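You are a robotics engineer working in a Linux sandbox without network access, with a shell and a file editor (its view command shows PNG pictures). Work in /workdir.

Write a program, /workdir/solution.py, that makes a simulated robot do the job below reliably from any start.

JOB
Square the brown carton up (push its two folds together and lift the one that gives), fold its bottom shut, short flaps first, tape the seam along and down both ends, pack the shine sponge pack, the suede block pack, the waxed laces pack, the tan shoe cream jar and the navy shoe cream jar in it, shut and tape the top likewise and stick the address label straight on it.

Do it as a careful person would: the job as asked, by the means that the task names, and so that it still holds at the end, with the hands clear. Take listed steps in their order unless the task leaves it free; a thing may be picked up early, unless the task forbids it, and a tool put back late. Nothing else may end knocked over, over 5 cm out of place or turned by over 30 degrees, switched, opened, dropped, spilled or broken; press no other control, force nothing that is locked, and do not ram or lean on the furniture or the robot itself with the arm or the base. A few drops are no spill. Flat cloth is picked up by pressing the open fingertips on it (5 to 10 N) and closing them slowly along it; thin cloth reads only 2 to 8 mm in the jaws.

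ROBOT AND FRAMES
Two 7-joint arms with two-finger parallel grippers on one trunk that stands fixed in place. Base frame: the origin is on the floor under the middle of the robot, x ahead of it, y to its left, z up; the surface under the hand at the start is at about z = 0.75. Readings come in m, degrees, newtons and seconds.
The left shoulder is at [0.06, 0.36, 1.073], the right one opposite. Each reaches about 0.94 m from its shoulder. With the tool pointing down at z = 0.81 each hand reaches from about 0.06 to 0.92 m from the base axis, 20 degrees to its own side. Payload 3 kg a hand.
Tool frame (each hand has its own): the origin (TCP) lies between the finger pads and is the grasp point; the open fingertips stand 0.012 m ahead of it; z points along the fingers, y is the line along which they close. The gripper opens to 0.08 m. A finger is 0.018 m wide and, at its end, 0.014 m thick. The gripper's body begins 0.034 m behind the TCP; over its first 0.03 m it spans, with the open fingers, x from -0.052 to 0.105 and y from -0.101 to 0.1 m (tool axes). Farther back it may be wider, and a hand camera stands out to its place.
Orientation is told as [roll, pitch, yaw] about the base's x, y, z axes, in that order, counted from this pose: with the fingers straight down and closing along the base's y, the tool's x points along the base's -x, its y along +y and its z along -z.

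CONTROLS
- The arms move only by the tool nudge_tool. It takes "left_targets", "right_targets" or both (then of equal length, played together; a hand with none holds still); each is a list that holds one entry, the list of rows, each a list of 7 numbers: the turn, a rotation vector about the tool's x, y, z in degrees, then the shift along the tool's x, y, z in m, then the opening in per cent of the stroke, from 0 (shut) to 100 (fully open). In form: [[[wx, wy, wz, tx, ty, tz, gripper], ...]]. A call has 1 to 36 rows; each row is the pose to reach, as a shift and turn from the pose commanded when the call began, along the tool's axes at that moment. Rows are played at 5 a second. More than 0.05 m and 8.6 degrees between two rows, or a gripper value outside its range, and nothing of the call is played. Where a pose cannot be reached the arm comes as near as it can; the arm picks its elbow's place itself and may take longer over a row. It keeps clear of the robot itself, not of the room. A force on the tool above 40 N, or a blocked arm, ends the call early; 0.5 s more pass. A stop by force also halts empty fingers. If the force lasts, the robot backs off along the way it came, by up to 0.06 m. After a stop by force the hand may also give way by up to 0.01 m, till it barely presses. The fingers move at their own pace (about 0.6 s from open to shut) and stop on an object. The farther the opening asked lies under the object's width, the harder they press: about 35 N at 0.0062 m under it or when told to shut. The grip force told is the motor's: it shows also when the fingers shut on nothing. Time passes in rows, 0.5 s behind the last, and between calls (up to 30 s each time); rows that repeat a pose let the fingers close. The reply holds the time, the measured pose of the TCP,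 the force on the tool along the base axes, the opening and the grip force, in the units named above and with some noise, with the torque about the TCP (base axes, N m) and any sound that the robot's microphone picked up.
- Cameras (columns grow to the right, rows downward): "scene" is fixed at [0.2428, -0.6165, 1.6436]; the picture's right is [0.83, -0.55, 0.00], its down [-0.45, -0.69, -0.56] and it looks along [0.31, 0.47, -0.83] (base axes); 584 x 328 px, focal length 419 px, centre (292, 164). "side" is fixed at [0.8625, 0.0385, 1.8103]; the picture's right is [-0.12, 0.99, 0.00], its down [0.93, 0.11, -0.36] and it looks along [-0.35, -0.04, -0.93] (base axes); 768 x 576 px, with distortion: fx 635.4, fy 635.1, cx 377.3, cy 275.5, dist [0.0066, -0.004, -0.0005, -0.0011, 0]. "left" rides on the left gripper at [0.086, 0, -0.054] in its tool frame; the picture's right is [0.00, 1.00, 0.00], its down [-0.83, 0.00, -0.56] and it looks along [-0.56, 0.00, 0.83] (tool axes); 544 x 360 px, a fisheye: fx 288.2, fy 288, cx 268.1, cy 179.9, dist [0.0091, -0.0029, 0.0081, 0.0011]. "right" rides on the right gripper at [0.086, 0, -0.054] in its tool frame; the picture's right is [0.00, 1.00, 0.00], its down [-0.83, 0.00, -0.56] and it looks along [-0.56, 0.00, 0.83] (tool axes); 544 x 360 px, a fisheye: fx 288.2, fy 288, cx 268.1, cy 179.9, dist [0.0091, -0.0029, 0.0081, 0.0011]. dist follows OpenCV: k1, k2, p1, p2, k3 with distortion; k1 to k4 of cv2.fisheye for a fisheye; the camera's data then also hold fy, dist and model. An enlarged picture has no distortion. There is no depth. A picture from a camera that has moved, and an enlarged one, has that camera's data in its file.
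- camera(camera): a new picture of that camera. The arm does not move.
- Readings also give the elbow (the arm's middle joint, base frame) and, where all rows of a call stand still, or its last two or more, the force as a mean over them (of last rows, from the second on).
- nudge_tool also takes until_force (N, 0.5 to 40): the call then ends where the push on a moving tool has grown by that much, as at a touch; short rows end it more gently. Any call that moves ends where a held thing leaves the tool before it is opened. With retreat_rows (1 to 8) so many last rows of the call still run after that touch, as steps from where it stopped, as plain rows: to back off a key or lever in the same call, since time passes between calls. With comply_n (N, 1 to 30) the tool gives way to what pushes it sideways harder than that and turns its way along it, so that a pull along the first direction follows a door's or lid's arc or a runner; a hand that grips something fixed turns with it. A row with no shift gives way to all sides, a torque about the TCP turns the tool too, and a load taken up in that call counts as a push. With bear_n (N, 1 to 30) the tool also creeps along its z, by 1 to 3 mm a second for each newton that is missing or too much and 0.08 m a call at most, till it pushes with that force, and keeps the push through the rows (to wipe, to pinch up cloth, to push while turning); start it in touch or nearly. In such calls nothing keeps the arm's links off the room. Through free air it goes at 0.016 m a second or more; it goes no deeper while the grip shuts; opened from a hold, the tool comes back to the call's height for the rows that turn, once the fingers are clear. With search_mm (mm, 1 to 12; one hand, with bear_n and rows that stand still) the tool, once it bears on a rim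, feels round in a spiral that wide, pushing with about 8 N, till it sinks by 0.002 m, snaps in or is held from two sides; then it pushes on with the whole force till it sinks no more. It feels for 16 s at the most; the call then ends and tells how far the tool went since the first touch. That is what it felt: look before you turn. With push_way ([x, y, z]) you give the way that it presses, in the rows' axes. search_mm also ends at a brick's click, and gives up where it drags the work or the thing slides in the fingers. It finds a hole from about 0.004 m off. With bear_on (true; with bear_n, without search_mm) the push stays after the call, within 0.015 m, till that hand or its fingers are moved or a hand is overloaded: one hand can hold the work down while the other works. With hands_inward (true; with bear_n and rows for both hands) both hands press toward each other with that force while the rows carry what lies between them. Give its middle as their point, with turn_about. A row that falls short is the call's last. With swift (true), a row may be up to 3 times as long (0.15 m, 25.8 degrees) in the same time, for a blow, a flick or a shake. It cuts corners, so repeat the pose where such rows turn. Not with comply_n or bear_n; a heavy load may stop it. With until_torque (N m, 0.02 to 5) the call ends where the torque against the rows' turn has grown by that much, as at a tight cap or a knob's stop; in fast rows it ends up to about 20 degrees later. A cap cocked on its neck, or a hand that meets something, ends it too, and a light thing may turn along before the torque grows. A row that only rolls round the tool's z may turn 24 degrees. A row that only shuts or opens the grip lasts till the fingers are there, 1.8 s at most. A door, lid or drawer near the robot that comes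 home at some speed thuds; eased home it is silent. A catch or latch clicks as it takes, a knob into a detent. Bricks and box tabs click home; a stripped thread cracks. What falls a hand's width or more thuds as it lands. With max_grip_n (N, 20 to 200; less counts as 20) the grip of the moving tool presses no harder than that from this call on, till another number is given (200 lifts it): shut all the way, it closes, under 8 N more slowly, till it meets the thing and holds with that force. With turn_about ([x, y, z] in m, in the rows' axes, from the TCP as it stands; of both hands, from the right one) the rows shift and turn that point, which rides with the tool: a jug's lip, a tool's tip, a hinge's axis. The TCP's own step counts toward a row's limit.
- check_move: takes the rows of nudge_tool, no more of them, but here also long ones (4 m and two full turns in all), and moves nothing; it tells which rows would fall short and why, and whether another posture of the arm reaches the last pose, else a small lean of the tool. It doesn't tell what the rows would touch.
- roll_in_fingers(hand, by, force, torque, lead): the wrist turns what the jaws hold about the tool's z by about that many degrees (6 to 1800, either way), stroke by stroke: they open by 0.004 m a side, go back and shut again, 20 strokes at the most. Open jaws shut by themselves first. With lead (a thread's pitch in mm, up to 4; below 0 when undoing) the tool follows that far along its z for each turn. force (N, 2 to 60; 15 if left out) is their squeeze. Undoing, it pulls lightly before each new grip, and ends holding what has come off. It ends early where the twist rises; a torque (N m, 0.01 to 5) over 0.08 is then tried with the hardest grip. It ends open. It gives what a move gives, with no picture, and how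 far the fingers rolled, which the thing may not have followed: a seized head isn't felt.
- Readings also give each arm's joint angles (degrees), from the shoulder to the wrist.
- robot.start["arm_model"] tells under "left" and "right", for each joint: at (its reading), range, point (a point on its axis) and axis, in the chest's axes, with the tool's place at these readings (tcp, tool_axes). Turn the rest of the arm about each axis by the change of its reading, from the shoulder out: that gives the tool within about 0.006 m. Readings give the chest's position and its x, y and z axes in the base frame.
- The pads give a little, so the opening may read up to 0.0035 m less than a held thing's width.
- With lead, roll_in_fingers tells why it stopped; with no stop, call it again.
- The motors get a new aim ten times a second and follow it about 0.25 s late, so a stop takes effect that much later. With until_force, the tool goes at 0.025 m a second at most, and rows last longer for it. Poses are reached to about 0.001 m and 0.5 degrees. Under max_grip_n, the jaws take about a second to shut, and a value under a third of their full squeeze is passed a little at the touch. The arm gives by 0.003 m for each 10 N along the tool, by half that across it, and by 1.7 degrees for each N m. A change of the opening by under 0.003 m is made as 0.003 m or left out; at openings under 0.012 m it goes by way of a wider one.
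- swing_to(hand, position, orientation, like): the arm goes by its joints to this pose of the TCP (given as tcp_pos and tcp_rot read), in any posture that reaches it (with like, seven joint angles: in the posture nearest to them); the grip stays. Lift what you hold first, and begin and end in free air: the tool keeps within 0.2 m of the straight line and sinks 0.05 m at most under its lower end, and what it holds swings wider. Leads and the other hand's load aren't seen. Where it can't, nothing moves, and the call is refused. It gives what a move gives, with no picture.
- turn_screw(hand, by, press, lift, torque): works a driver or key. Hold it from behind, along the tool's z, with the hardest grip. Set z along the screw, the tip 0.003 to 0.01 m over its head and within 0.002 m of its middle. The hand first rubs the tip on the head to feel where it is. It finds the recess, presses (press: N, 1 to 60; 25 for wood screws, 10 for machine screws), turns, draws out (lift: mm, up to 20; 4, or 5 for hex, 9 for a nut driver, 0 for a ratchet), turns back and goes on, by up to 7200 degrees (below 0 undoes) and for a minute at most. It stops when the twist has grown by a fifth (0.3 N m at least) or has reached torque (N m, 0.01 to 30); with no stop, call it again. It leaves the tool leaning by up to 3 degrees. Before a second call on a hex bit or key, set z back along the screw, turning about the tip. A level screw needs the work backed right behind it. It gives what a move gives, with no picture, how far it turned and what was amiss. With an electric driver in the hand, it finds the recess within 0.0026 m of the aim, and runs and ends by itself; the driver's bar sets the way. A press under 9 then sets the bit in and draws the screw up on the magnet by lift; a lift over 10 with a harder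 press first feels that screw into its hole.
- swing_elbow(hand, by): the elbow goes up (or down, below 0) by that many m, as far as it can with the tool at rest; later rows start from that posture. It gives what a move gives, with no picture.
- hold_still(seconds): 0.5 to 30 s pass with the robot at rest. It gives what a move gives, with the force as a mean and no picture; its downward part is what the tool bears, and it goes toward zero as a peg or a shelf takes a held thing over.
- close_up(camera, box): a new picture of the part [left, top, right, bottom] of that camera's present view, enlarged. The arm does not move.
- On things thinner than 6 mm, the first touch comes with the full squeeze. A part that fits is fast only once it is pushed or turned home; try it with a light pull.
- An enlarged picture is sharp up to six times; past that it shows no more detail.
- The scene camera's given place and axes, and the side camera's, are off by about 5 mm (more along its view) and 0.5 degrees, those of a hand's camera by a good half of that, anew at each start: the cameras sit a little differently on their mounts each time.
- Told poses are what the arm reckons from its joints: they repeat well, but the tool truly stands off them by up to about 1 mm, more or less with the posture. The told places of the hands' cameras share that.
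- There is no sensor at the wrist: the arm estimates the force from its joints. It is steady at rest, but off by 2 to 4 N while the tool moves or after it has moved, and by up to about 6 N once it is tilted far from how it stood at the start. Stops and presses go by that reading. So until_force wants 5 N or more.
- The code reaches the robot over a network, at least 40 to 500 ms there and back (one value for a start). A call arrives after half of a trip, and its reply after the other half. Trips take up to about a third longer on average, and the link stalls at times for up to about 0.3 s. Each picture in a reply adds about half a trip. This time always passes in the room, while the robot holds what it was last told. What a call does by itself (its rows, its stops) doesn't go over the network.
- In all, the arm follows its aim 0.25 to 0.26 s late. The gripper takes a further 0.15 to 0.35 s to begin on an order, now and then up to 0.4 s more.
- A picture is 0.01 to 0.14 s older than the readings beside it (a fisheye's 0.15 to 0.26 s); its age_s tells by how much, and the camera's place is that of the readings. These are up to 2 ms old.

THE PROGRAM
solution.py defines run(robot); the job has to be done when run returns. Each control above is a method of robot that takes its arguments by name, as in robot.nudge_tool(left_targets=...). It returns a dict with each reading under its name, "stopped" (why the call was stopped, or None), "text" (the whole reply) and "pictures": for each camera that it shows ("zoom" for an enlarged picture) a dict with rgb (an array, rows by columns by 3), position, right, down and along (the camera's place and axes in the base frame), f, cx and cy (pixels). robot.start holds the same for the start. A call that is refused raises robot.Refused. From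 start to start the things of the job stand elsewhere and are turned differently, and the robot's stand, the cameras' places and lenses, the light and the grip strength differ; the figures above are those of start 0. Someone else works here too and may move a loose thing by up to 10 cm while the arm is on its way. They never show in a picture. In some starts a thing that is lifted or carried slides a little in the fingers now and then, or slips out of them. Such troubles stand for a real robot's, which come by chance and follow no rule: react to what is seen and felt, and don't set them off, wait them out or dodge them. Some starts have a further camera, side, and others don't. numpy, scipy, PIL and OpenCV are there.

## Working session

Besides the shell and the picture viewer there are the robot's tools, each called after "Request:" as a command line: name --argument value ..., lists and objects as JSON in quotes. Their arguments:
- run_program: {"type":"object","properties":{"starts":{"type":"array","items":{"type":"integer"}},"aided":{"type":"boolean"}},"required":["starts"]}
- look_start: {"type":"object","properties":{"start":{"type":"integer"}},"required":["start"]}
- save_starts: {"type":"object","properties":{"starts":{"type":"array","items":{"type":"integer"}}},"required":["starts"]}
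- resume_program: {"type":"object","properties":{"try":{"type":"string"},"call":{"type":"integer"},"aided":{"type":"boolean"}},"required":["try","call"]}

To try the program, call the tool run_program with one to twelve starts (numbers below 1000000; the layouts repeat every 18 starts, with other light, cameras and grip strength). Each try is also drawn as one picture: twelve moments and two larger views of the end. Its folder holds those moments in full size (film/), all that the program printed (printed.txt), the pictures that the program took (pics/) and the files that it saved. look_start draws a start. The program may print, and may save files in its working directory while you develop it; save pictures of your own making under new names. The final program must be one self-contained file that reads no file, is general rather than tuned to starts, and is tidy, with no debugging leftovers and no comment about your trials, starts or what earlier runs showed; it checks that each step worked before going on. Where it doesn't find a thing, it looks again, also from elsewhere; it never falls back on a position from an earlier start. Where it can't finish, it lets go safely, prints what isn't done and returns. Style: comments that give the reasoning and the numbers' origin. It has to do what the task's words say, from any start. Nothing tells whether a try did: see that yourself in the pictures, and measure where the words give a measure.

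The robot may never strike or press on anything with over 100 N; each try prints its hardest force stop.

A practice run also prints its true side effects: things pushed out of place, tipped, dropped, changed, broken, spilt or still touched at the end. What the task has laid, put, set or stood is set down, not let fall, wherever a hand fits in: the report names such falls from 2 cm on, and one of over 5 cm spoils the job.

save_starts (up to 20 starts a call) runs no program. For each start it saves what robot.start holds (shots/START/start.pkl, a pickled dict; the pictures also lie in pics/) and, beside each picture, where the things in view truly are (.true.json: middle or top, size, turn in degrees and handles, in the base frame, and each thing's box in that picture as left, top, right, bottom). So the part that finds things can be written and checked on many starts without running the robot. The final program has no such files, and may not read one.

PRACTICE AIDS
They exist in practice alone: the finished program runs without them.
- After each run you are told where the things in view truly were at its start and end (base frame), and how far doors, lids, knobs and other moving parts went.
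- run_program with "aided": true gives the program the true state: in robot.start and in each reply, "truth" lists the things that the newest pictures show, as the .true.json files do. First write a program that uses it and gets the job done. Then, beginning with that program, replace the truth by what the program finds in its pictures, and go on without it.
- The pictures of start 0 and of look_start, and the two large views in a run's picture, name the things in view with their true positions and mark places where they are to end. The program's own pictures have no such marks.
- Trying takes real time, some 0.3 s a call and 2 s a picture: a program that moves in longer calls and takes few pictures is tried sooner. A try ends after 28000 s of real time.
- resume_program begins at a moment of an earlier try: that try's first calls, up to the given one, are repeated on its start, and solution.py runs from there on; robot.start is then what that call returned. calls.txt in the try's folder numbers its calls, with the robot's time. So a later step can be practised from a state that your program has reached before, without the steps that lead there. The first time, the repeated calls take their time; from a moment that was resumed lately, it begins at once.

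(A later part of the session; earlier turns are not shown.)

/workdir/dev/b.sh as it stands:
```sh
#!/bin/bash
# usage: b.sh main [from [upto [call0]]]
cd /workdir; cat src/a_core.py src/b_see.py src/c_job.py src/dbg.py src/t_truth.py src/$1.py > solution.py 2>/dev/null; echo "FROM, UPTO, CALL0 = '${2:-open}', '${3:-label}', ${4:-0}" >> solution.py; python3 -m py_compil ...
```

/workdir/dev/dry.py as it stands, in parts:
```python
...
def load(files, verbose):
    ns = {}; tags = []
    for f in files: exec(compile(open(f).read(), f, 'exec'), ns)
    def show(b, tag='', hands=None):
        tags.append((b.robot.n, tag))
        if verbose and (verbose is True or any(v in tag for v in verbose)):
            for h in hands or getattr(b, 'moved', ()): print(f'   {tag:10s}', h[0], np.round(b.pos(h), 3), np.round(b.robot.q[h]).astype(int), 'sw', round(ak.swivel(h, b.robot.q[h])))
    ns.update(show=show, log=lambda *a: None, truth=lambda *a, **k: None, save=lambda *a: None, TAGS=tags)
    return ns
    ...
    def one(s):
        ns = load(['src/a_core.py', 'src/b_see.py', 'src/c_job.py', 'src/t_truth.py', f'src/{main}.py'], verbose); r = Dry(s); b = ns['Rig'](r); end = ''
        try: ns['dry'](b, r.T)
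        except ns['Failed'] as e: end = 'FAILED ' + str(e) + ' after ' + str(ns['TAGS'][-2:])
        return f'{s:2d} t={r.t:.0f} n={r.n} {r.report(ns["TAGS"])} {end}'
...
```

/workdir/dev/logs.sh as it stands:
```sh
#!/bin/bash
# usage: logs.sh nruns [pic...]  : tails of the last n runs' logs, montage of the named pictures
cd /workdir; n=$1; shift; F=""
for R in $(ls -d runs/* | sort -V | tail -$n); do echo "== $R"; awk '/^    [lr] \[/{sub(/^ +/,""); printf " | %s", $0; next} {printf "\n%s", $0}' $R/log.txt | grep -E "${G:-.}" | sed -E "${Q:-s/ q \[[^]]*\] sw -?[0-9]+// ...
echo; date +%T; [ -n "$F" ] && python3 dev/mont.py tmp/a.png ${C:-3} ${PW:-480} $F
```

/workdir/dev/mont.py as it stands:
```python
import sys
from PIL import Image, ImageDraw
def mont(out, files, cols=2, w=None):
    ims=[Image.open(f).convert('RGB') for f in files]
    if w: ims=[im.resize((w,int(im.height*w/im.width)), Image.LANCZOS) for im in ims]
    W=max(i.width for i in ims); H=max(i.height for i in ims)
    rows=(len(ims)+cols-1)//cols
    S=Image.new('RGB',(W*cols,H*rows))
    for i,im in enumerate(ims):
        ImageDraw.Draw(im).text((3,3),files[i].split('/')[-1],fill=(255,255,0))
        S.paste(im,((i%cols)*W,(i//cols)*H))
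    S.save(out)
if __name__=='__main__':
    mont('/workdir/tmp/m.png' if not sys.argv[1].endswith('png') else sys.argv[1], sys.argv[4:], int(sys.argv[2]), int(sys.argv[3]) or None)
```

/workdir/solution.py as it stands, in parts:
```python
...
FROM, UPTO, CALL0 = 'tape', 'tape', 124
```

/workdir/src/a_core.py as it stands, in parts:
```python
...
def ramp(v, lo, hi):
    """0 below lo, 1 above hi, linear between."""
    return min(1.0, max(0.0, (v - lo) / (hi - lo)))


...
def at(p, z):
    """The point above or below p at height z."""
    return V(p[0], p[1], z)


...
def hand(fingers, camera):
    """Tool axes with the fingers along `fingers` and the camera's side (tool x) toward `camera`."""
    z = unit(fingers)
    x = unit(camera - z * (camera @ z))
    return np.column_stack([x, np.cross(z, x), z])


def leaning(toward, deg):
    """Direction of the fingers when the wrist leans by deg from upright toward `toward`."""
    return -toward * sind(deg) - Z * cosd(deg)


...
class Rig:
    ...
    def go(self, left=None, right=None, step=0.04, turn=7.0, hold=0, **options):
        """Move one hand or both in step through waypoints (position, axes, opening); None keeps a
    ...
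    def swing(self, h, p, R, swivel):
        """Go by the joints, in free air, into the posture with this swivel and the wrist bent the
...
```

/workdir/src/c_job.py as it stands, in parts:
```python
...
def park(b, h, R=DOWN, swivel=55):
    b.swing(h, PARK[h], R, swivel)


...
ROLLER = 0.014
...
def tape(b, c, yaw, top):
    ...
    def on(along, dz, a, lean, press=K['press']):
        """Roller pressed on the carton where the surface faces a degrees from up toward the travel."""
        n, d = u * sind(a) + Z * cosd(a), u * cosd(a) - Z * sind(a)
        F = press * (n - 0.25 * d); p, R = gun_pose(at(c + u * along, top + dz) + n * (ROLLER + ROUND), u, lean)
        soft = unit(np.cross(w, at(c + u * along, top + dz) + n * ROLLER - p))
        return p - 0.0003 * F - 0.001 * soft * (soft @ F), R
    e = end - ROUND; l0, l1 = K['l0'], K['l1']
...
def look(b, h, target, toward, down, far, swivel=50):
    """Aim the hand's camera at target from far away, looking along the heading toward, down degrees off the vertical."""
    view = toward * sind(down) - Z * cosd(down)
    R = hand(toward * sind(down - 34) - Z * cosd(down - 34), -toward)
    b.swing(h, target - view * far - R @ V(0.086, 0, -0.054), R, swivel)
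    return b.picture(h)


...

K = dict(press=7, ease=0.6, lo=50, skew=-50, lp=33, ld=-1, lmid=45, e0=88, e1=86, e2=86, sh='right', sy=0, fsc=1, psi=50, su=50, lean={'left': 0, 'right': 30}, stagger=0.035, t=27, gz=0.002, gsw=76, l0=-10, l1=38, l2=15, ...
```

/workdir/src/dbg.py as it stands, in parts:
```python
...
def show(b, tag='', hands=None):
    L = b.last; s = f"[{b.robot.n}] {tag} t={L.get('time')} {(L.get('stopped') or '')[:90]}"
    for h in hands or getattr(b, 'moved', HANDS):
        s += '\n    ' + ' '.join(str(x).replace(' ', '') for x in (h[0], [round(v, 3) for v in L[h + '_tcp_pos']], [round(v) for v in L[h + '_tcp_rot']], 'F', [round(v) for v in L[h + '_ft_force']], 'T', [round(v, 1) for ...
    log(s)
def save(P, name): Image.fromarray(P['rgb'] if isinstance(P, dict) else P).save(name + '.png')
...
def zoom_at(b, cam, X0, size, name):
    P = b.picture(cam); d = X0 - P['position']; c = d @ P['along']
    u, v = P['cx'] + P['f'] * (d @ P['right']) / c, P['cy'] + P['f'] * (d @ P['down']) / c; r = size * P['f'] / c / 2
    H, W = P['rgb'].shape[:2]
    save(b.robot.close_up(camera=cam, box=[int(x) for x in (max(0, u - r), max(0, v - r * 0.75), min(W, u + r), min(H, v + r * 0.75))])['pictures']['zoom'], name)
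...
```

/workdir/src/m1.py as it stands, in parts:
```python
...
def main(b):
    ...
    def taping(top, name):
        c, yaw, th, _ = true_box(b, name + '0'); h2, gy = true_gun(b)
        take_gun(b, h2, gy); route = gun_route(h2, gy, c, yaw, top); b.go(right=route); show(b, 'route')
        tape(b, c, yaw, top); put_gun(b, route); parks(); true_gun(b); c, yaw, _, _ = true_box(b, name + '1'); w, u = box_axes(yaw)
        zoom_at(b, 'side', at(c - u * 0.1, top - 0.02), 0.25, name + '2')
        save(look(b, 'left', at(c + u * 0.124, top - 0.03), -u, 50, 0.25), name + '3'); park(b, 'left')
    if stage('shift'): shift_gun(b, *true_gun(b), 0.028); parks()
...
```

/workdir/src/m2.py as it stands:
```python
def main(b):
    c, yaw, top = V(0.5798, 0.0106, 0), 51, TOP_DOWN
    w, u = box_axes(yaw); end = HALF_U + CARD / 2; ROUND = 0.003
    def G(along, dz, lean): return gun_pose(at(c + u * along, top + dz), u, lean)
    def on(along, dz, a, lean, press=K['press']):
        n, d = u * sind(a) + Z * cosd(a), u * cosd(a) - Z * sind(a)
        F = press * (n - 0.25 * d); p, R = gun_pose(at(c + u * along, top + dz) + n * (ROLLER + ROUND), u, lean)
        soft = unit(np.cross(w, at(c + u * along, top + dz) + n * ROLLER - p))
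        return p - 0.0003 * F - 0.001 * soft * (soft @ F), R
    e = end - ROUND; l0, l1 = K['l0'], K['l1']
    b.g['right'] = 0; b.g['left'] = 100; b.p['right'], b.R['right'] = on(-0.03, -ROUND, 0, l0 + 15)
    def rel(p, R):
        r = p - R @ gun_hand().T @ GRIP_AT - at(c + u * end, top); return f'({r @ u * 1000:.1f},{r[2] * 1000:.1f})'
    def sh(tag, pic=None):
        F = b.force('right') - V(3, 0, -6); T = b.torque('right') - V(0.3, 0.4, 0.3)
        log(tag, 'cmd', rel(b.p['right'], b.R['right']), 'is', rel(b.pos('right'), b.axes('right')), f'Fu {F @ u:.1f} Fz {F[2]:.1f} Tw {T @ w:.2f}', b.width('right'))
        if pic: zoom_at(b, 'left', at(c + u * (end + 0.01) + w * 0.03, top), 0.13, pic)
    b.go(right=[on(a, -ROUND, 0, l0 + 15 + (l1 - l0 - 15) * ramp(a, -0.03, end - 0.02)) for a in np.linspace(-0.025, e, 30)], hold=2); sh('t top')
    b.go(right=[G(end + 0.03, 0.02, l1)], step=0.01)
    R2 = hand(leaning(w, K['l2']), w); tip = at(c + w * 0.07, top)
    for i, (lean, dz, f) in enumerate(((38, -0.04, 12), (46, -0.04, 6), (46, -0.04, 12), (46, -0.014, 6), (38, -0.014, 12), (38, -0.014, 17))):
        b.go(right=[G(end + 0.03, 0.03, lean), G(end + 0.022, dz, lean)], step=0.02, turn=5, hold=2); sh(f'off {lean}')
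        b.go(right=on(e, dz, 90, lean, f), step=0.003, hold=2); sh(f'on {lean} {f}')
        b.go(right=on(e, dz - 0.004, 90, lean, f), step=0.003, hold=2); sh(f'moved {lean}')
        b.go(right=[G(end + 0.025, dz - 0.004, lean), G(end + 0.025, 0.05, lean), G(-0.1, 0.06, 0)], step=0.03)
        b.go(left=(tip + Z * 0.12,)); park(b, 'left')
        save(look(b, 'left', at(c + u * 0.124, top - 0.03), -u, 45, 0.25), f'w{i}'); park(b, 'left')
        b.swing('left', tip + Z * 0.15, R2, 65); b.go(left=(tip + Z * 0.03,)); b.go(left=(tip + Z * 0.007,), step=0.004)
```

Request:
resume_program --try "runs/046_start5" --call 124 --aided true

```text
start 5: the program ran to its end; ended at 315 s after 8 calls; force stops 0; side effects: gun is still touched; carton back bottom is still touched; picture: runs/050_start5/film.png
truly, at the start (base frame, m): brown carton middle [0.538, 0.111, 0.752], turned -91.0 degrees; shine sponge pack middle [0.554, 0.326, 0.777], turned -96.0 degrees; brown carton inside top [0.494, 0.112, 0.838], turned -91.0 degrees; suede block pack middle [0.555, 0.431, 0.772], turned 0.0 degrees; waxed laces pack middle [0.447, 0.289, 0.77], turned -3.0 degrees; tan shoe cream jar middle [0.436, 0.448, 0.779], turned -93.0 degrees; navy shoe cream jar middle [0.431, 0.368, 0.779], turned -93.0 degrees; address label middle [0.506, -0.399, 0.834], turned -88.0 degrees; brown carton back top flap middle [0.628, -0.061, 0.762], turned to 0.0 degrees (shut 90.0, open 0.0); brown carton back wall middle [0.534, -0.059, 0.762], turned to 178.0 degrees (shut 90.0, open 0.0); order board middle [0.499, 0.369, 0.754], turned -93.0 degrees; brown carton front top flap middle [0.632, 0.109, 0.752], turned to 0.0 degrees (shut 90.0, open 0.0); brown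 carton left top flap middle [0.629, 0.144, 0.759], turned to 0.0 degrees (shut 90.0, open 0.0); red tape gun middle [0.576, -0.24, 0.788], turned 2.0 degrees; brown carton back bottom flap middle [0.441, -0.057, 0.762], turned to 0.0 degrees (shut 90.0, open 0.0); brown carton left wall middle [0.539, 0.146, 0.759], turned to 2.0 degrees (shut 90.0, open 0.0)
truly, at the end (base frame, m): brown carton middle [0.527, -0.056, 0.886], turned -39.0 degrees; shine sponge pack middle [0.554, 0.327, 0.777], turned -96.0 degrees; brown carton inside top [0.582, 0.011, 0.931], turned -39.0 degrees; suede block pack middle [0.555, 0.432, 0.772], turned 0.0 degrees; waxed laces pack middle [0.447, 0.29, 0.77], turned -3.0 degrees; tan shoe cream jar middle [0.436, 0.449, 0.779], turned -93.0 degrees; navy shoe cream jar middle [0.431, 0.369, 0.779], turned -93.0 degrees; address label middle [0.506, -0.399, 0.834], turned -88.0 degrees; brown carton back bottom flap middle [0.61, 0.044, 0.937], turned to 90.3 degrees (shut 90.0, open 0.0); brown carton back wall middle [0.638, 0.077, 0.886], turned to 90.6 degrees (shut 90.0, open 0.0); red tape gun middle [0.477, 0.088, 1.128], turned -46.0 degrees; brown carton left bottom flap middle [0.521, 0.06, 0.933], turned to 90.4 degrees (shut 90.0, open 0.0); brown carton right bottom flap middle [0.643, -0.039, 0.933], turned to 90.3 degrees (shut 90.0, open 0.0); brown carton front bottom flap middle [0.554, -0.023, 0.937], turned to 90.3 degrees (shut 90.0, open 0.0); brown carton left wall middle [0.488, 0.088, 0.886], turned to 89.4 degrees (shut 90.0, open 0.0); brown carton right wall middle [0.677, -0.066, 0.886], turned to 89.4 degrees (shut 90.0, open 0.0)
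truly, parts that move: brown carton back top flap turns from 90 (shut) to 0 (open) degrees: 0 at the start, 0 to 0 on the way, 0 at the end; brown carton back wall turns from 90 (shut) to 0 (open) degrees: 178 at the start, 90.6 to 178 on the way, 90.6 at the end; brown carton front top flap turns from 90 (shut) to 0 (open) degrees: 0 at the start, 0 to 0 on the way, 0 at the end; brown carton left top flap turns from 90 (shut) to 0 (open) degrees: 0 at the start, 0 to 0 on the way, 0 at the end; brown carton back bottom flap turns from 90 (shut) to 0 (open) degrees: 0 at the start, 0 to 90.3 on the way, 90.3 at the end; brown carton left wall turns from 90 (shut) to 0 (open) degrees: 2 at the start, 2 to 89.4 on the way, 89.4 at the end; brown carton left bottom flap turns from 90 (shut) to 0 (open) degrees: 90.4 at the start, 90.4 to 90.4 on the way, 90.4 at the end; brown carton right bottom flap turns from 90 (shut) to 0 (open) degrees: 90.4 at the start, 90.3 to 90.4 on the way, 90.3 at the end
ABORT a move did not get through (stopped in row 10 (left hand): the arm was blocked (hand on something outside); the commanded pose is now the measured one)
```

```bash
cd /workdir; Q='s/xx//' N=150 W=200 C=3 PW=400 dev/logs.sh 1 'w?'
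```

```text
== runs/050_start5
t top cmd (1.8,9.6) is (3.5,9.1) Fu 0.1 Fz 1.4 Tw 0.30 0.0219
off 38 cmd (22.0,-40.0) is (21.8,-39.8) Fu -0.6 Fz 3.8 Tw 0.06 0.0219
on 38 12 cmd (2.6,-36.5) is (9.2,-37.8) Fu 6.7 Fz 2.0 Tw 0.63 0.0223
moved 38 cmd (2.6,-40.5) is (9.5,-41.6) Fu 6.3 Fz 3.4 Tw 0.58 0.0223
[130] BLOCKEDstopped in row 10 (left hand): the arm was blocked (hand on something outside); the comman | r [0.448,0.112,1.165] [-52,-51,96] F [4,-1,-5] T [0.3,0.5,0.3] w 0.0219 q [-38,64,107,133,-126
ABORT Blocked('a move did not get through (stopped in row 10 (left hand): the arm was blocked (hand on something outside); the commanded pose is now the measured one)')
[132] truth: C@[0.527,-0.056,0.886] y-39.0 t90; inside@[0.582,0.011,0.931] y-39.0 tNone; back bot=90; back wall=91; left bot=90; right bot=90; front bot=90; left wall=89; right wall=89

10:36:52
```

View /workdir/tmp/a.png

```text
The path /workdir/tmp/a.png does not exist. Please provide a valid path.
```

```bash
cd /workdir; python3 - <<'E'
s=open('src/m2.py').read()
i=s.index("    R2 = hand(leaning(w, K['l2']), w)")
s=s[:i]+'''    R2 = hand(leaning(w, 25), w); tip = at(c + w * 0.074, top)
    for i, (lean, dz, f) in enumerate(((38, -0.04, 12), (46, -0.04, 6), (46, -0.04, 12), (46, -0.014, 6), (38, -0.014, 12), (38, -0.014, 17))):
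        b.go(right=[G(end + 0.03, 0.03, lean), G(end + 0.022, dz, lean)], step=0.02, turn=5, hold=2); sh(f'off {lean}')
        if i:
            b.swing('left', tip + Z * 0.15 + w * 0.07, R2, 65); b.go(left=(tip + Z * 0.03,)); b.go(left=(tip + Z * 0.008,), step=0.004); show(b)
        b.go(right=on(e, dz, 90, lean, f), step=0.003, hold=2); sh(f'on {lean} {f}')
        b.go(right=on(e, dz - 0.004, 90, lean, f), step=0.003, hold=2); sh(f'moved {lean}')
        b.go(right=[G(end + 0.025, dz - 0.004, lean), G(end + 0.025, 0.03, lean)], step=0.03)
        b.go(left=(tip + Z * 0.12 + w * 0.07,)); park(b, 'left')
        b.go(right=G(-0.1, 0.06, 0))
        save(look(b, 'left', at(c + u * 0.124, top - 0.03), -u, 45, 0.25), f'w{i}'); park(b, 'left')
'''
open('src/m2.py','w').write(s)
E
dev/b.sh m2 tape tape 124
```

```text
built m2 tape tape 124
```

Request:
resume_program --try "runs/046_start5" --call 124 --aided true

```text
start 5: the program ran to its end; ended at 501 s after 77 calls; force stops 0; side effects: gun is still touched; picture: runs/051_start5/film.png
truly, at the start (base frame, m): brown carton middle [0.538, 0.111, 0.752], turned -91.0 degrees; shine sponge pack middle [0.554, 0.326, 0.777], turned -96.0 degrees; brown carton inside top [0.494, 0.112, 0.838], turned -91.0 degrees; suede block pack middle [0.555, 0.431, 0.772], turned 0.0 degrees; waxed laces pack middle [0.447, 0.289, 0.77], turned -3.0 degrees; tan shoe cream jar middle [0.436, 0.448, 0.779], turned -93.0 degrees; navy shoe cream jar middle [0.431, 0.368, 0.779], turned -93.0 degrees; address label middle [0.506, -0.399, 0.834], turned -88.0 degrees; brown carton back top flap middle [0.628, -0.061, 0.762], turned to 0.0 degrees (shut 90.0, open 0.0); brown carton back wall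 middle [0.534, -0.059, 0.762], turned to 178.0 degrees (shut 90.0, open 0.0); order board middle [0.499, 0.369, 0.754], turned -93.0 degrees; brown carton front top flap middle [0.632, 0.109, 0.752], turned to 0.0 degrees (shut 90.0, open 0.0); brown carton left top flap middle [0.629, 0.144, 0.759], turned to 0.0 degrees (shut 90.0, open 0.0); red tape gun middle [0.576, -0.24, 0.788], turned 2.0 degrees; brown carton back bottom flap middle [0.441, -0.057, 0.762], turned to 0.0 degrees (shut 90.0, open 0.0); brown carton left wall middle [0.539, 0.146, 0.759], turned to 2.0 degrees (shut 90.0, open 0.0)
truly, at the end (base frame, m): brown carton middle [0.532, -0.052, 0.886], turned -39.0 degrees; shine sponge pack middle [0.554, 0.327, 0.777], turned -96.0 degrees; brown carton inside top [0.586, 0.015, 0.931], turned -39.0 degrees; suede block pack middle [0.555, 0.432, 0.772], turned 0.0 degrees; waxed laces pack middle [0.447, 0.29, 0.77], turned -3.0 degrees; tan shoe cream jar middle [0.436, 0.449, 0.779], turned -93.0 degrees; navy shoe cream jar middle [0.431, 0.369, 0.779], turned -93.0 degrees; address label middle [0.506, -0.399, 0.834], turned -88.0 degrees; red tape gun middle [0.697, -0.081, 1.135], turned -134.0 degrees; brown carton right bottom flap middle [0.649, -0.034, 0.933], turned to 90.1 degrees (shut 90.0, open 0.0); brown carton front bottom flap middle [0.559, -0.019, 0.937], turned to 90.2 degrees (shut 90.0, open 0.0); brown carton back bottom flap middle [0.615, 0.048, 0.937], turned to 90.2 degrees (shut 90.0, open 0.0); brown carton right wall middle [0.682, -0.061, 0.886], turned to 89.4 degrees (shut 90.0, open 0.0); brown carton left bottom flap middle [0.525, 0.064, 0.933], turned to 90.2 degrees (shut 90.0, open 0.0); brown carton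 back wall middle [0.642, 0.082, 0.886], turned to 90.6 degrees (shut 90.0, open 0.0); order board middle [0.499, 0.37, 0.754], turned -93.0 degrees
truly, parts that move: brown carton back top flap turns from 90 (shut) to 0 (open) degrees: 0 at the start, 0 to 0 on the way, 0 at the end; brown carton back wall turns from 90 (shut) to 0 (open) degrees: 178 at the start, 90.6 to 178 on the way, 90.6 at the end; brown carton front top flap turns from 90 (shut) to 0 (open) degrees: 0 at the start, 0 to 0 on the way, 0 at the end; brown carton left top flap turns from 90 (shut) to 0 (open) degrees: 0 at the start, -0.5 to 0 on the way, -0.5 at the end; brown carton back bottom flap turns from 90 (shut) to 0 (open) degrees: 0 at the start, 0 to 90.3 on the way, 90.2 at the end; brown carton left wall turns from 90 (shut) to 0 (open) degrees: 2 at the start, 2 to 89.4 on the way, 89.4 at the end; brown carton left bottom flap turns from 90 (shut) to 0 (open) degrees: 90.4 at the start, 90.2 to 90.4 on the way, 90.2 at the end; brown carton right bottom flap turns from 90 (shut) to 0 (open) degrees: 90.4 at the start, 90.1 to 90.4 on the way, 90.1 at the end
```

```bash
cd /workdir; Q='s/xx//' N=150 W=200 C=3 PW=400 dev/logs.sh 1 'w?'
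```

```text
== runs/051_start5
t top cmd (1.8,9.6) is (3.5,9.1) Fu 0.1 Fz 1.4 Tw 0.30 0.0219
off 38 cmd (22.0,-40.0) is (21.8,-39.9) Fu -0.6 Fz 3.8 Tw 0.06 0.0219
on 38 12 cmd (2.6,-36.5) is (9.2,-37.8) Fu 6.7 Fz 2.1 Tw 0.64 0.0223
moved 38 cmd (2.6,-40.5) is (9.5,-41.5) Fu 6.3 Fz 3.4 Tw 0.58 0.0223
MISS left 0.0067 -0.5 []
off 46 cmd (22.0,-40.0) is (22.7,-40.4) Fu -0.7 Fz 1.3 Tw 0.03 0.0219
[140]  | l [0.626,0.069,0.953] [0,-25,-129] F [-3,0,16] T [0.4,0.2,-0.2] w 0.08 q [-36,63,77,98,-38,70,-82] sw 61
on 46 6 cmd (9.1,-38.1) is (11.2,-38.7) Fu 1.5 Fz 0.1 Tw 0.45 0.0219
moved 46 cmd (9.1,-42.1) is (11.1,-42.7) Fu 1.1 Fz 1.6 Tw 0.51 0.0219
off 46 cmd (22.0,-40.0) is (22.4,-40.6) Fu -1.9 Fz 1.0 Tw 0.10 0.0219
[153]  | l [0.626,0.068,0.954] [0,-25,-129] F [-3,0,16] T [0.6,0.2,-0.2] w 0.08 q [-36,63,77,98,-38,70,-82] sw 61
on 46 12 cmd (4.3,-36.2) is (9.8,-37.5) Fu 6.4 Fz 1.6 Tw 0.59 0.0219
moved 46 cmd (4.3,-40.2) is (9.8,-41.9) Fu 4.8 Fz 3.2 Tw 0.65 0.0221
off 46 cmd (22.0,-14.0) is (21.8,-14.6) Fu -1.0 Fz 1.3 Tw 0.14 0.0219
[166]  | l [0.626,0.068,0.954] [0,-25,-129] F [-3,-2,15] T [0.4,0.2,-0.3] w 0.0798 q [-36,63,77,98,-38,70,-82] sw 61
on 46 6 cmd (9.1,-12.1) is (10.8,-12.7) Fu 1.5 Fz 0.2 Tw 0.09 0.0219
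moved 46 cmd (9.1,-16.1) is (10.4,-17.2) Fu 1.2 Fz 2.0 Tw 0.27 0.0219
off 38 cmd (22.0,-14.0) is (21.8,-14.4) Fu -0.3 Fz 1.2 Tw 0.06 0.0219
[179]  | l [0.627,0.068,0.954] [0,-25,-129] F [-1,-3,16] T [0.5,0.1,-0.2] w 0.0798 q [-36,63,77,98,-38,70,-82] sw 61
on 38 12 cmd (2.6,-10.5) is (9.8,-12.2) Fu 4.7 Fz 2.7 Tw 0.82 0.0221
moved 38 cmd (2.6,-14.5) is (9.1,-16.5) Fu 4.3 Fz 2.9 Tw 0.97 0.0221
off 38 cmd (22.0,-14.0) is (22.3,-13.7) Fu -0.2 Fz 0.8 Tw 0.01 0.0219
[192]  | l [0.627,0.068,0.954] [0,-25,-129] F [-3,-1,15] T [0.5,0.2,-0.2] w 0.08 q [-36,63,77,98,-38,70,-82] sw 61
on 38 17 cmd (-2.1,-9.0) is (6.3,-9.9) Fu 6.9 Fz 2.3 Tw 0.66 0.0223
moved 38 cmd (-2.1,-13.0) is (6.1,-14.5) Fu 5.1 Fz 2.2 Tw 0.74 0.0223

10:43:23
```

View /workdir/tmp/a.png

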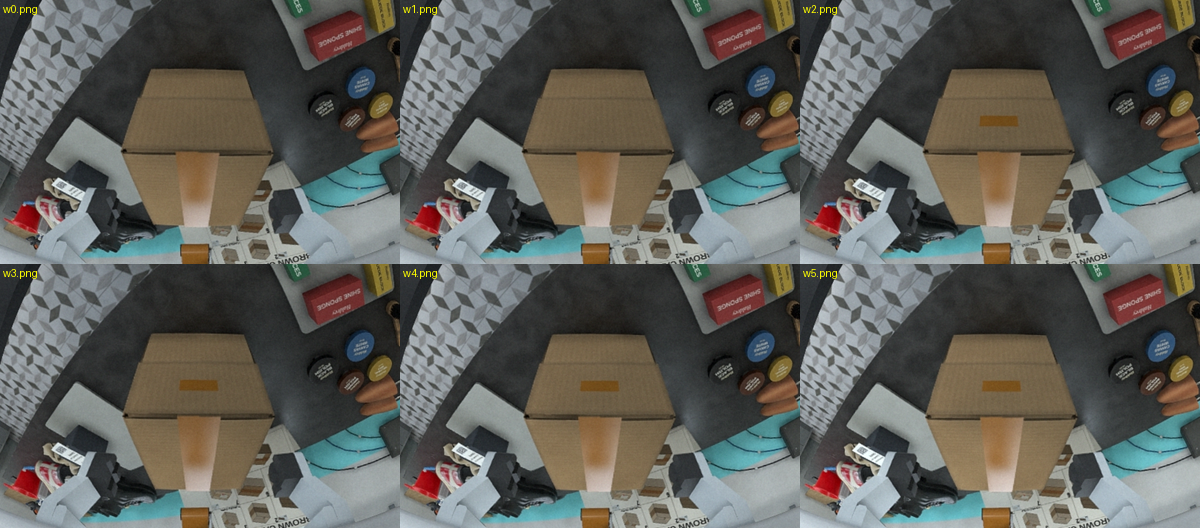

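```bash
cd /workdir; python3 - <<'E'
s=open('src/c_job.py').read()
s=s.replace("return p - 0.0003 * F - 0.001 * soft * (soft @ F), R","return p - 0.0003 * F - 0.0013 * soft * (soft @ F), R")
i=s.index("    R2 = hand(leaning(w, K['l2']), w)"); j=s.index("    park(b, 'left')\n    b.go(right=G(-0.03")
s=s[:i]+'''    R2 = hand(leaning(w, K['l2']), w); tip = at(c + w * 0.074 + u * K['hu'], top)
    b.go(left=[(tip + Z * 0.08 + u * 0.06 + w * 0.03, R2), (tip + Z * 0.03,)]); show(b, 'h2 near')
    b.go(left=(tip + Z * 0.008,), step=0.004, hold=2); show(b, 'h2 press')
    b.go(right=[on(a, -ROUND, 0, l0 + 15 + (40 - l0 - 15) * ramp(a, -0.03, end)) for a in np.linspace(-0.025, e, 30)]); show(b, 't top')
    b.go(right=[G(end + 0.013, 0.013, 44), G(end + 0.021, 0.002, 50), G(end + 0.021, -0.014, l1)], step=0.005, turn=3); show(b, 't corner2')
    b.go(right=G(end + ROLLER - 0.011, -0.013, l1), step=0.003, hold=1); show(b, 't wall2')
    b.go(right=G(end + ROLLER - 0.011, -0.056, l1), step=0.004, hold=1); show(b, 't down')
    b.go(right=[G(end + ROLLER + 0.02, -0.056, l1), G(end + ROLLER + 0.02, 0.04, 40)], step=0.02); show(b, 't off')
    b.go(left=[(tip + Z * 0.04 + w * 0.02,), (tip + Z * 0.07 + Y * 0.12,)]); show(b, 'h2 off')
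'''+s[j:]
s=s.replace("press=7, ease=0.6,","press=8,").replace("l1=38, l2=15","l1=54, l2=25")
open('src/c_job.py','w').write(s)
s=open('dev/dry.py').read()
s=s.replace("    for f in files: exec(","    ns.update(CALL0=0)\n    for f in files: exec(")
open('dev/dry.py','w').write(s)
E
S='tape tape2' python3 dev/dry.py m1 all 2>&1 | cut -c1-300; sed -n '60,140p' dev/dry.py
```

```text
 0 t=219 n=76 gs over: r swing sinks -0.141; gs over: l swing sinks -0.143; gp near: r limit j2 0.500 
 1 t=218 n=76 gs over: r swing sinks -0.103; gs over: l swing sinks -0.132; gp near: r limit j2 0.500; gp down: r limit j2 0.500; gp off: r limit j2 0.500 
 2 t=216 n=75 gs over: r swing sinks -0.125; gs over: l swing sinks -0.124; gp near: r limit j2 2 
 3 t=218 n=76 gs over: r swing sinks -0.108; gs over: l swing sinks -0.163; gp near: r limit j2 0.500 
 4 t=219 n=76 gs over: r swing sinks -0.140; gs over: l swing sinks -0.133; gp near: r limit j2 0.500; gp down: r limit j2 3; gp off: r limit j2 3 
 5 t=214 n=74 gs over: r swing sinks -0.128; gs over: l swing sinks -0.155; gp near: r limit j2 2 
 6 t=216 n=75 gs over: r swing sinks -0.114; gs over: l swing sinks -0.144; gp near: r limit j2 0.500 
 7 t=218 n=76 gs over: r swing sinks -0.100; gs over: l swing sinks -0.112; gp near: r limit j2 0.500; gp down: r limit j2 0.693; gp off: r limit j2 0.693 
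 8 t=216 n=75 gs over: r swing sinks -0.094; gs over: l swing sinks -0.160; gp near: r limit j2 2 
 9 t=216 n=75 gs over: r swing sinks -0.106; gs over: l swing sinks -0.124; gp near: r limit j2 0.500 
10 t=218 n=76 gs over: r swing sinks -0.111; gs over: l swing sinks -0.146; gp near: r limit j2 0.566 
11 t=216 n=75 gs over: r swing sinks -0.098; gs over: l swing sinks -0.117; gp near: r limit j2 2 
12 t=214 n=74 gs over: r swing sinks -0.111; gs over: l swing sinks -0.150; gp near: r limit j2 0.500; t down: r limit j5 2 
13 t=219 n=76 gs over: r swing sinks -0.134; gs over: l swing sinks -0.154; gp near: r limit j2 0.500; gp down: r limit j2 0.500; gp off: r limit j2 0.500 
14 t=214 n=74 gs over: r swing sinks -0.122; gs over: l swing sinks -0.153; gp near: r limit j2 0.500; gp down: r limit j2 3; gp off: r limit j2 3; t down: r limit j5 2 
15 t=216 n=75 gs over: r swing sinks -0.151; gs over: l swing sinks -0.155; gp near: r limit j2 2 
16 t=214 n=74 gs over: r swing sinks -0.149; gs over: l swing sinks -0.148; gp down: r limit j2 1; gp off: r limit j2 1; t down: r limit j5 0.991; t off: r limit j5 2; gp near: r limit j2 0.500 
17 t=218 n=76 gs over: r swing sinks -0.101; gs over: l swing sinks -0.155; gp near: r limit j2 0.500; gp down: r limit j2 1; gp off: r limit j2 1 
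        st = pickle.load(open(f'/workdir/shots/{layout}/start.pkl', 'rb')); s.T = things(layout); s.O = obstacles(s.T); s.verbose = verbose
        s.q = {h: np.array(st[h + '_joint angles'], float) for h in ('left', 'right')}; s.g = {h: 100. for h in s.q}; s.t = 0; s.n = 0
        s.cmd = {h: frames(h, s.q[h])[:2] for h in s.q}; s.start = s.reply(); s.notes = []; s.ignore = set(); s.tag = ''; s.held = {}
    def reply(s, stopped=None):
        r = dict(stopped=stopped, text='', time=round(s.t, 1))
        for h, q in s.q.items():
            p, R = frames(h, q)[:2]
            r.update({h + '_tcp_pos': p.tolist(), h + '_tcp_rot': Rot.from_matrix(R @ DOWN.T).as_euler('xyz', degrees=True).tolist(), h + '_ft_force': [0, 0, 0], h + '_torque': [0, 0, 0],
                      h + '_grip_width': round(s.g[h] * .0008, 4), h + '_grip_force': 0, h + '_elbow': frames(h, q)[2][3].tolist(), h + '_joint angles': q.tolist()})
        return r
    def note(s, key, value):
        s.notes.append((s.n, key, value))
    def check(s, moved):
        pts = {}; sp = {h: spheres(h, s.q[h]) for h in s.q}
        for h in s.q:
            p, R = frames(h, s.q[h])[:2]; pts[h] = p + np.vstack([hand_pts(s.g[h])] + ([s.held[h]] if h in s.held else [])) @ R.T
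        for h in moved:
            m = ak.margin(h, s.q[h])
            if m < 3: s.note(h[0] + ' limit j%d' % (1 + np.argmin(np.minimum(s.q[h] - ak.LIM[h][:, 0], ak.LIM[h][:, 1] - s.q[h]))), m)
            for n, B in s.O.items():
                if n in s.ignore: continue
                d = min(box_dist(pts[h] if n != 'table' else pts[h][:len(BODY)], B).min(), (box_dist(sp[h][:, :3], B) - sp[h][:, 3]).min())
                if d < 0.006: s.note(h[0] + ' hits ' + n, d)
        a, b = sp['left'], sp['right']
        d = min((np.linalg.norm(a[:, None, :3] - b[None, :, :3], axis=2) - a[:, None, 3] - b[None, :, 3]).min(), np.linalg.norm(pts['left'][:, None] - pts['right'][None], axis=2).min() - .005,
                (np.linalg.norm(pts['left'][:, None] - b[None, :, :3], axis=2) - b[None, :, 3]).min(), (np.linalg.norm(pts['right'][:, None] - a[None, :, :3], axis=2) - a[None, :, 3]).min())
        if d < 0.02: s.note('arms', d)
    def nudge_tool(s, left_targets=None, right_targets=None, **kw):
        s.n += 1; rows = {h: r[0] for h, r in (('left', left_targets), ('right', right_targets)) if r}; base = dict(s.cmd); err = {h: 0 for h in rows}
        n = len(next(iter(rows.values()))); assert n <= 36
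        for i in range(n):
            for h, r in rows.items():
                p0, R0 = base[h]; p = p0 + R0 @ r[i][3:6]; R = R0 @ Rot.from_rotvec(np.radians(r[i][:3])).as_matrix()
                assert np.linalg.norm(p - s.cmd[h][0]) <= 0.0501 and np.degrees(np.linalg.norm(logm(R @ s.cmd[h][1].T))) <= 8.61, 'row too long'
                q, e = ik(h, p, R, s.q[h]); jump = np.abs(q - s.q[h]).max()
                if jump > 30: s.note(h[0] + ' fast', -jump)
                s.q[h] = q; s.cmd[h] = (p, R); s.g[h] = r[i][6]; err[h] = max(err[h], e)
            s.check(rows)
        for h in rows:
            if err[h] > 0.002: s.note(h[0] + ' SHORT', -err[h]); s.cmd[h] = frames(h, s.q[h])[:2]
        s.t += n * 0.2 + 0.8
        return s.reply()
    def swing_to(s, hand, position, orientation, like):
        s.n += 1; p = np.array(position); R = Rot.from_euler('xyz', orientation, degrees=True).as_matrix() @ DOWN; q0 = s.q[hand]; q1 = np.array(like); p0 = frames(hand, q0)[0]; off = sink = 0
        for k in np.linspace(0, 1, 14)[1:]:
            s.q[hand] = q0 + (q1 - q0) * k; x = frames(hand, s.q[hand])[0]; d = p - p0; u = np.clip((x - p0) @ d / (d @ d + 1e-9), 0, 1)
            off = max(off, np.linalg.norm(x - p0 - d * u)); sink = max(sink, min(p[2], p0[2]) - x[2]); s.check([hand])
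        if off > 0.18: s.note(hand[0] + ' swing off', -off)
        if sink > 0.045: s.note(hand[0] + ' swing sinks', -sink)
        s.cmd[hand] = (p, R); s.t += 3
        return s.reply()
    def swing_elbow(s, hand, by):
        s.n += 1; q = s.q[hand]; z1 = frames(hand, q)[2][3][2] + by; p, R = s.cmd[hand]
        for _ in range(200):
            pp, RR, P, A, _ = frames(hand, q); left = z1 - P[3][2]
            if abs(left) < 0.002: break
            N = np.linalg.svd(np.vstack([np.cross(A, pp - P).T, A.T]))[2][-1]; rate = np.cross(A[:3], P[3] - P[:3])[:, 2] @ N[:3]
            q2 = ik(hand, p, R, q + np.sign(rate * left) * N * 1.0)[0]
            if ak.margin(hand, q2) < 1 and ak.margin(hand, q2) < ak.margin(hand, q) + 1e-6: break
            q = q2
        s.q[hand] = q; s.check([hand]); s.t += 2
        return s.reply()
    def hold_still(s, seconds): s.n += 1; s.t += seconds; return s.reply()
    def camera(s, camera): s.n += 1; return dict(pictures={camera: None}, truth=[])
    def report(s, tags):
        out = {}
        for n, k, v in s.notes:
            tag = next((t for m, t in tags if m >= n), '?'); out[(tag, k)] = min(out.get((tag, k), 9e9), v)
        return '; '.join(f'{t}: {k} {v:.3f}' if abs(v) < 1 else f'{t}: {k} {v:.0f}' for (t, k), v in out.items())
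def load(files, verbose):
    ns = {}; tags = []
    ns.update(CALL0=0)
    for f in files: exec(compile(open(f).read(), f, 'exec'), ns)
    def show(b, tag='', hands=None):
        tags.append((b.robot.n, tag))
        if verbose and (verbose is True or any(v in tag for v in verbose)):
            for h in hands or getattr(b, 'moved', ()): print(f'   {tag:10s}', h[0], np.round(b.pos(h), 3), np.round(b.robot.q[h]).astype(int), 'sw', round(ak.swivel(h, b.robot.q[h])))
    ns.update(show=show, log=lambda *a: None, truth=lambda *a, **k: None, save=lambda *a: None, TAGS=tags)
    return ns
if __name__ == '__main__':
    from multiprocessing import Pool
```

```bash
cd /workdir; python3 - <<'E'
s=open('src/m1.py').read()
s=s.replace("""        zoom_at(b, 'side', at(c - u * 0.1, top - 0.02), 0.25, name + '2')
""","""        save(look(b, 'right', at(c - u * 0.124, top - 0.03), u, 40, 0.25), name + '2'); park(b, 'right')
""").replace("-u, 50, 0.25), name + '3')","-u, 40, 0.25), name + '3')")
open('src/m1.py','w').write(s)
E
dev/b.sh m1 tape label 95
```

```text
built m1 tape label 95
```

Request:
resume_program --try "runs/045_start5" --call 95 --aided true

```text
start 5: the program crashed; ended at 526 s after 121 calls; force stops 0; side effects: none; picture: runs/052_start5/film.png
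truly, at the start (base frame, m): brown carton middle [0.538, 0.111, 0.752], turned -91.0 degrees; shine sponge pack middle [0.554, 0.326, 0.777], turned -96.0 degrees; brown carton inside top [0.494, 0.112, 0.838], turned -91.0 degrees; suede block pack middle [0.555, 0.431, 0.772], turned 0.0 degrees; waxed laces pack middle [0.447, 0.289, 0.77], turned -3.0 degrees; tan shoe cream jar middle [0.436, 0.448, 0.779], turned -93.0 degrees; navy shoe cream jar middle [0.431, 0.368, 0.779], turned -93.0 degrees; address label middle [0.506, -0.399, 0.834], turned -88.0 degrees; brown carton back top flap middle [0.628, -0.061, 0.762], turned to 0.0 degrees (shut 90.0, open 0.0); brown carton back wall middle [0.534, -0.059, 0.762], turned to 178.0 degrees (shut 90.0, open 0.0); order board middle [0.499, 0.369, 0.754], turned -93.0 degrees; brown carton front top flap middle [0.632, 0.109, 0.752], turned to 0.0 degrees (shut 90.0, open 0.0); brown carton left top flap middle [0.629, 0.144, 0.759], turned to 0.0 degrees (shut 90.0, open 0.0); red tape gun middle [0.576, -0.24, 0.788], turned 2.0 degrees; brown carton back bottom flap middle [0.441, -0.057, 0.762], turned to 0.0 degrees (shut 90.0, open 0.0); brown carton left wall middle [0.539, 0.146, 0.759], turned to 2.0 degrees (shut 90.0, open 0.0)
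truly, at the end (base frame, m): brown carton middle [0.635, 0.078, 0.802], turned -40.0 degrees; shine sponge pack middle [0.597, 0.033, 0.772], turned -130.0 degrees; suede block pack middle [0.596, 0.033, 0.803], turned 50.0 degrees; waxed laces pack middle [0.447, 0.29, 0.77], turned -3.0 degrees; tan shoe cream jar middle [0.436, 0.449, 0.779], turned -93.0 degrees; navy shoe cream jar middle [0.431, 0.369, 0.779], turned -93.0 degrees; address label middle [0.506, -0.399, 0.834], turned -88.0 degrees; brown carton front top flap middle [0.651, 0.097, 0.888], turned to -35.1 degrees (shut 90.0, open 0.0); brown carton left top flap middle [0.487, 0.089, 0.892], turned to 0.2 degrees (shut 90.0, open 0.0); brown carton right top flap middle [0.674, -0.067, 0.892], turned to -0.0 degrees (shut 90.0, open 0.0); brown carton back top flap middle [0.509, -0.076, 0.888], turned to -35.0 degrees (shut 90.0, open 0.0); brown carton back wall middle [0.525, -0.056, 0.802], turned to 90.6 degrees (shut 90.0, open 0.0); brown carton left wall middle [0.487, 0.089, 0.802], turned to 89.4 degrees (shut 90.0, open 0.0); brown carton right wall middle [0.674, -0.068, 0.802], turned to 89.4 degrees (shut 90.0, open 0.0); brown carton front bottom flap middle [0.608, 0.045, 0.752], turned to 90.1 degrees (shut 90.0, open 0.0); brown carton left bottom flap middle [0.52, 0.061, 0.756], turned to 89.9 degrees (shut 90.0, open 0.0)
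truly, parts that move: brown carton back top flap turns from 90 (shut) to 0 (open) degrees: 0 at the start, -64.3 to 1.1 on the way, -35 at the end; brown carton back wall turns from 90 (shut) to 0 (open) degrees: 178 at the start, 90.6 to 178 on the way, 90.6 at the end; brown carton front top flap turns from 90 (shut) to 0 (open) degrees: 0 at the start, -64.4 to 1.2 on the way, -35.1 at the end; brown carton left top flap turns from 90 (shut) to 0 (open) degrees: 0 at the start, -0.5 to 0.2 on the way, 0.2 at the end; brown carton back bottom flap turns from 90 (shut) to 0 (open) degrees: 0 at the start, 0 to 90.3 on the way, 90 at the end; brown carton left wall turns from 90 (shut) to 0 (open) degrees: 2 at the start, 2 to 89.4 on the way, 89.4 at the end; brown carton left bottom flap turns from 90 (shut) to 0 (open) degrees: 90.4 at the start, 89.9 to 90.4 on the way, 89.9 at the end; brown carton front bottom flap turns from 90 (shut) to 0 (open) degrees: 47.6 at the start, 47.6 to 90.3 on the way, 90.1 at the end
Traceback (most recent call last):
  File "solution.py", line 651, in run
    try: main(b)
         ~~~~^^^
  File "solution.py", line 728, in main
    c, yaw, th, T2 = true_box(b); T.update(T2)
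                     ~~~~~~~~^^^
  File "solution.py", line 676, in true_box
    F = V(*T['brown carton']['centre']); I = V(*T['brown carton inside']['top'])
                                                ~^^^^^^^^^^^^^^^^^^^^^^^
KeyError: 'brown carton inside'
```

```bash
cd /workdir; G='^(===|MISS|ABORT|\[[0-9]+\] (t |p |fs|fl|l |BL|SW|h2? press|truth.*(pack|label)))' N=150 W=190 C=4 PW=400 dev/logs.sh 1 tape2 tape3 packed short2 top0 top2 top3 label abort
```

```text
== runs/052_start5
=== tape begins after call 99
[113] h press | l [0.526,0.054,0.953] [0,-25,-39] F [0,-3,18] T [0.5,0.2,0.2] w 0.0789
[115] t near | r [0.748,-0.126,1.061] [21,-61,32] F [4,-2,-5] T [0.3,0.6,0.6] w 0.0219
[116] t wall | r [0.729,-0.112,1.066] [17,-62,36] F [10,-5,-5] T [-0.5,-0.4,0.4] w 0.0221
[117] t up | r [0.728,-0.111,1.122] [17,-62,36] F [7,-4,-7] T [-0.2,-0.4,0.2] w 0.0223
[118] t corner | r [0.684,-0.075,1.145] [-12,-62,62] F [7,-2,-2] T [-0.1,-0.1,0.4] w 0.0223
[120] t half | r [0.611,-0.016,1.146] [-11,-63,61] F [6,-2,2] T [0.2,0.5,0.5] w 0.0219
[124] h2 press | l [0.626,0.068,0.953] [0,-25,-129] F [-2,-1,15] T [0.6,0.2,-0.1] w 0.08
[125] t top | r [0.405,0.152,1.114] [-61,-44,102] F [2,1,-4] T [0.2,0.4,0.4] w 0.0219
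[126] t corner2 | r [0.362,0.187,1.062] [-72,-32,109] F [4,-1,-4] T [0.2,0.7,0.6] w 0.0219
[127] t wall2 | r [0.373,0.178,1.064] [-71,-33,108] F [-3,6,-3] T [0.4,1.1,0.1] w 0.0221
[128] t down | r [0.373,0.178,1.021] [-71,-32,108] F [0,3,-3] T [0.5,1.0,0.4] w 0.0221
[129] t off | r [0.38,0.173,1.144] [-62,-43,103] F [3,0,-6] T [0.2,0.5,0.5] w 0.0221
[132] t back | r [0.614,-0.017,1.192] [-12,-62,62] F [2,0,-6] T [0.1,0.4,0.1] w 0.0219
=== flip begins after call 148
=== pack begins after call 190
[193] p over | l [0.553,0.327,1.02] [0,0,84] F [0,0,1] T [0.0,0.1,0.0] w 0.08
[196] p shut | l [0.554,0.328,0.791] [0,0,84] F [1,-1,0] T [0.1,0.2,0.1] w 0.0467
[198] p above | l [0.597,0.034,1.019] [0,0,50] F [-1,-1,0] T [-0.1,0.0,-0.1] w 0.0467
[200] p down | l [0.597,0.033,0.786] [0,0,50] F [1,0,1] T [0.0,0.1,0.1] w 0.0467
[202] p off | l [0.597,0.033,1.02] [0,0,50] F [0,-2,0] T [0.1,0.1,-0.1] w 0.0598
[205] p over | l [0.556,0.432,1.019] [0,0,0] F [0,0,0] T [0.1,0.1,-0.1] w 0.0598
[208] p shut | l [0.556,0.432,0.781] [0,0,0] F [0,-1,1] T [0.2,0.1,0.1] w 0.0396
[210] p above | l [0.597,0.033,1.02] [0,0,50] F [0,-1,0] T [0.1,0.1,-0.0] w 0.0396
[212] p down | l [0.597,0.033,0.811] [0,0,50] F [1,-1,0] T [0.2,0.1,0.1] w 0.0396
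[214] p off | l [0.597,0.034,1.02] [0,0,50] F [0,-1,-1] T [0.1,0.0,-0.1] w 0.0515

10:52:07
```

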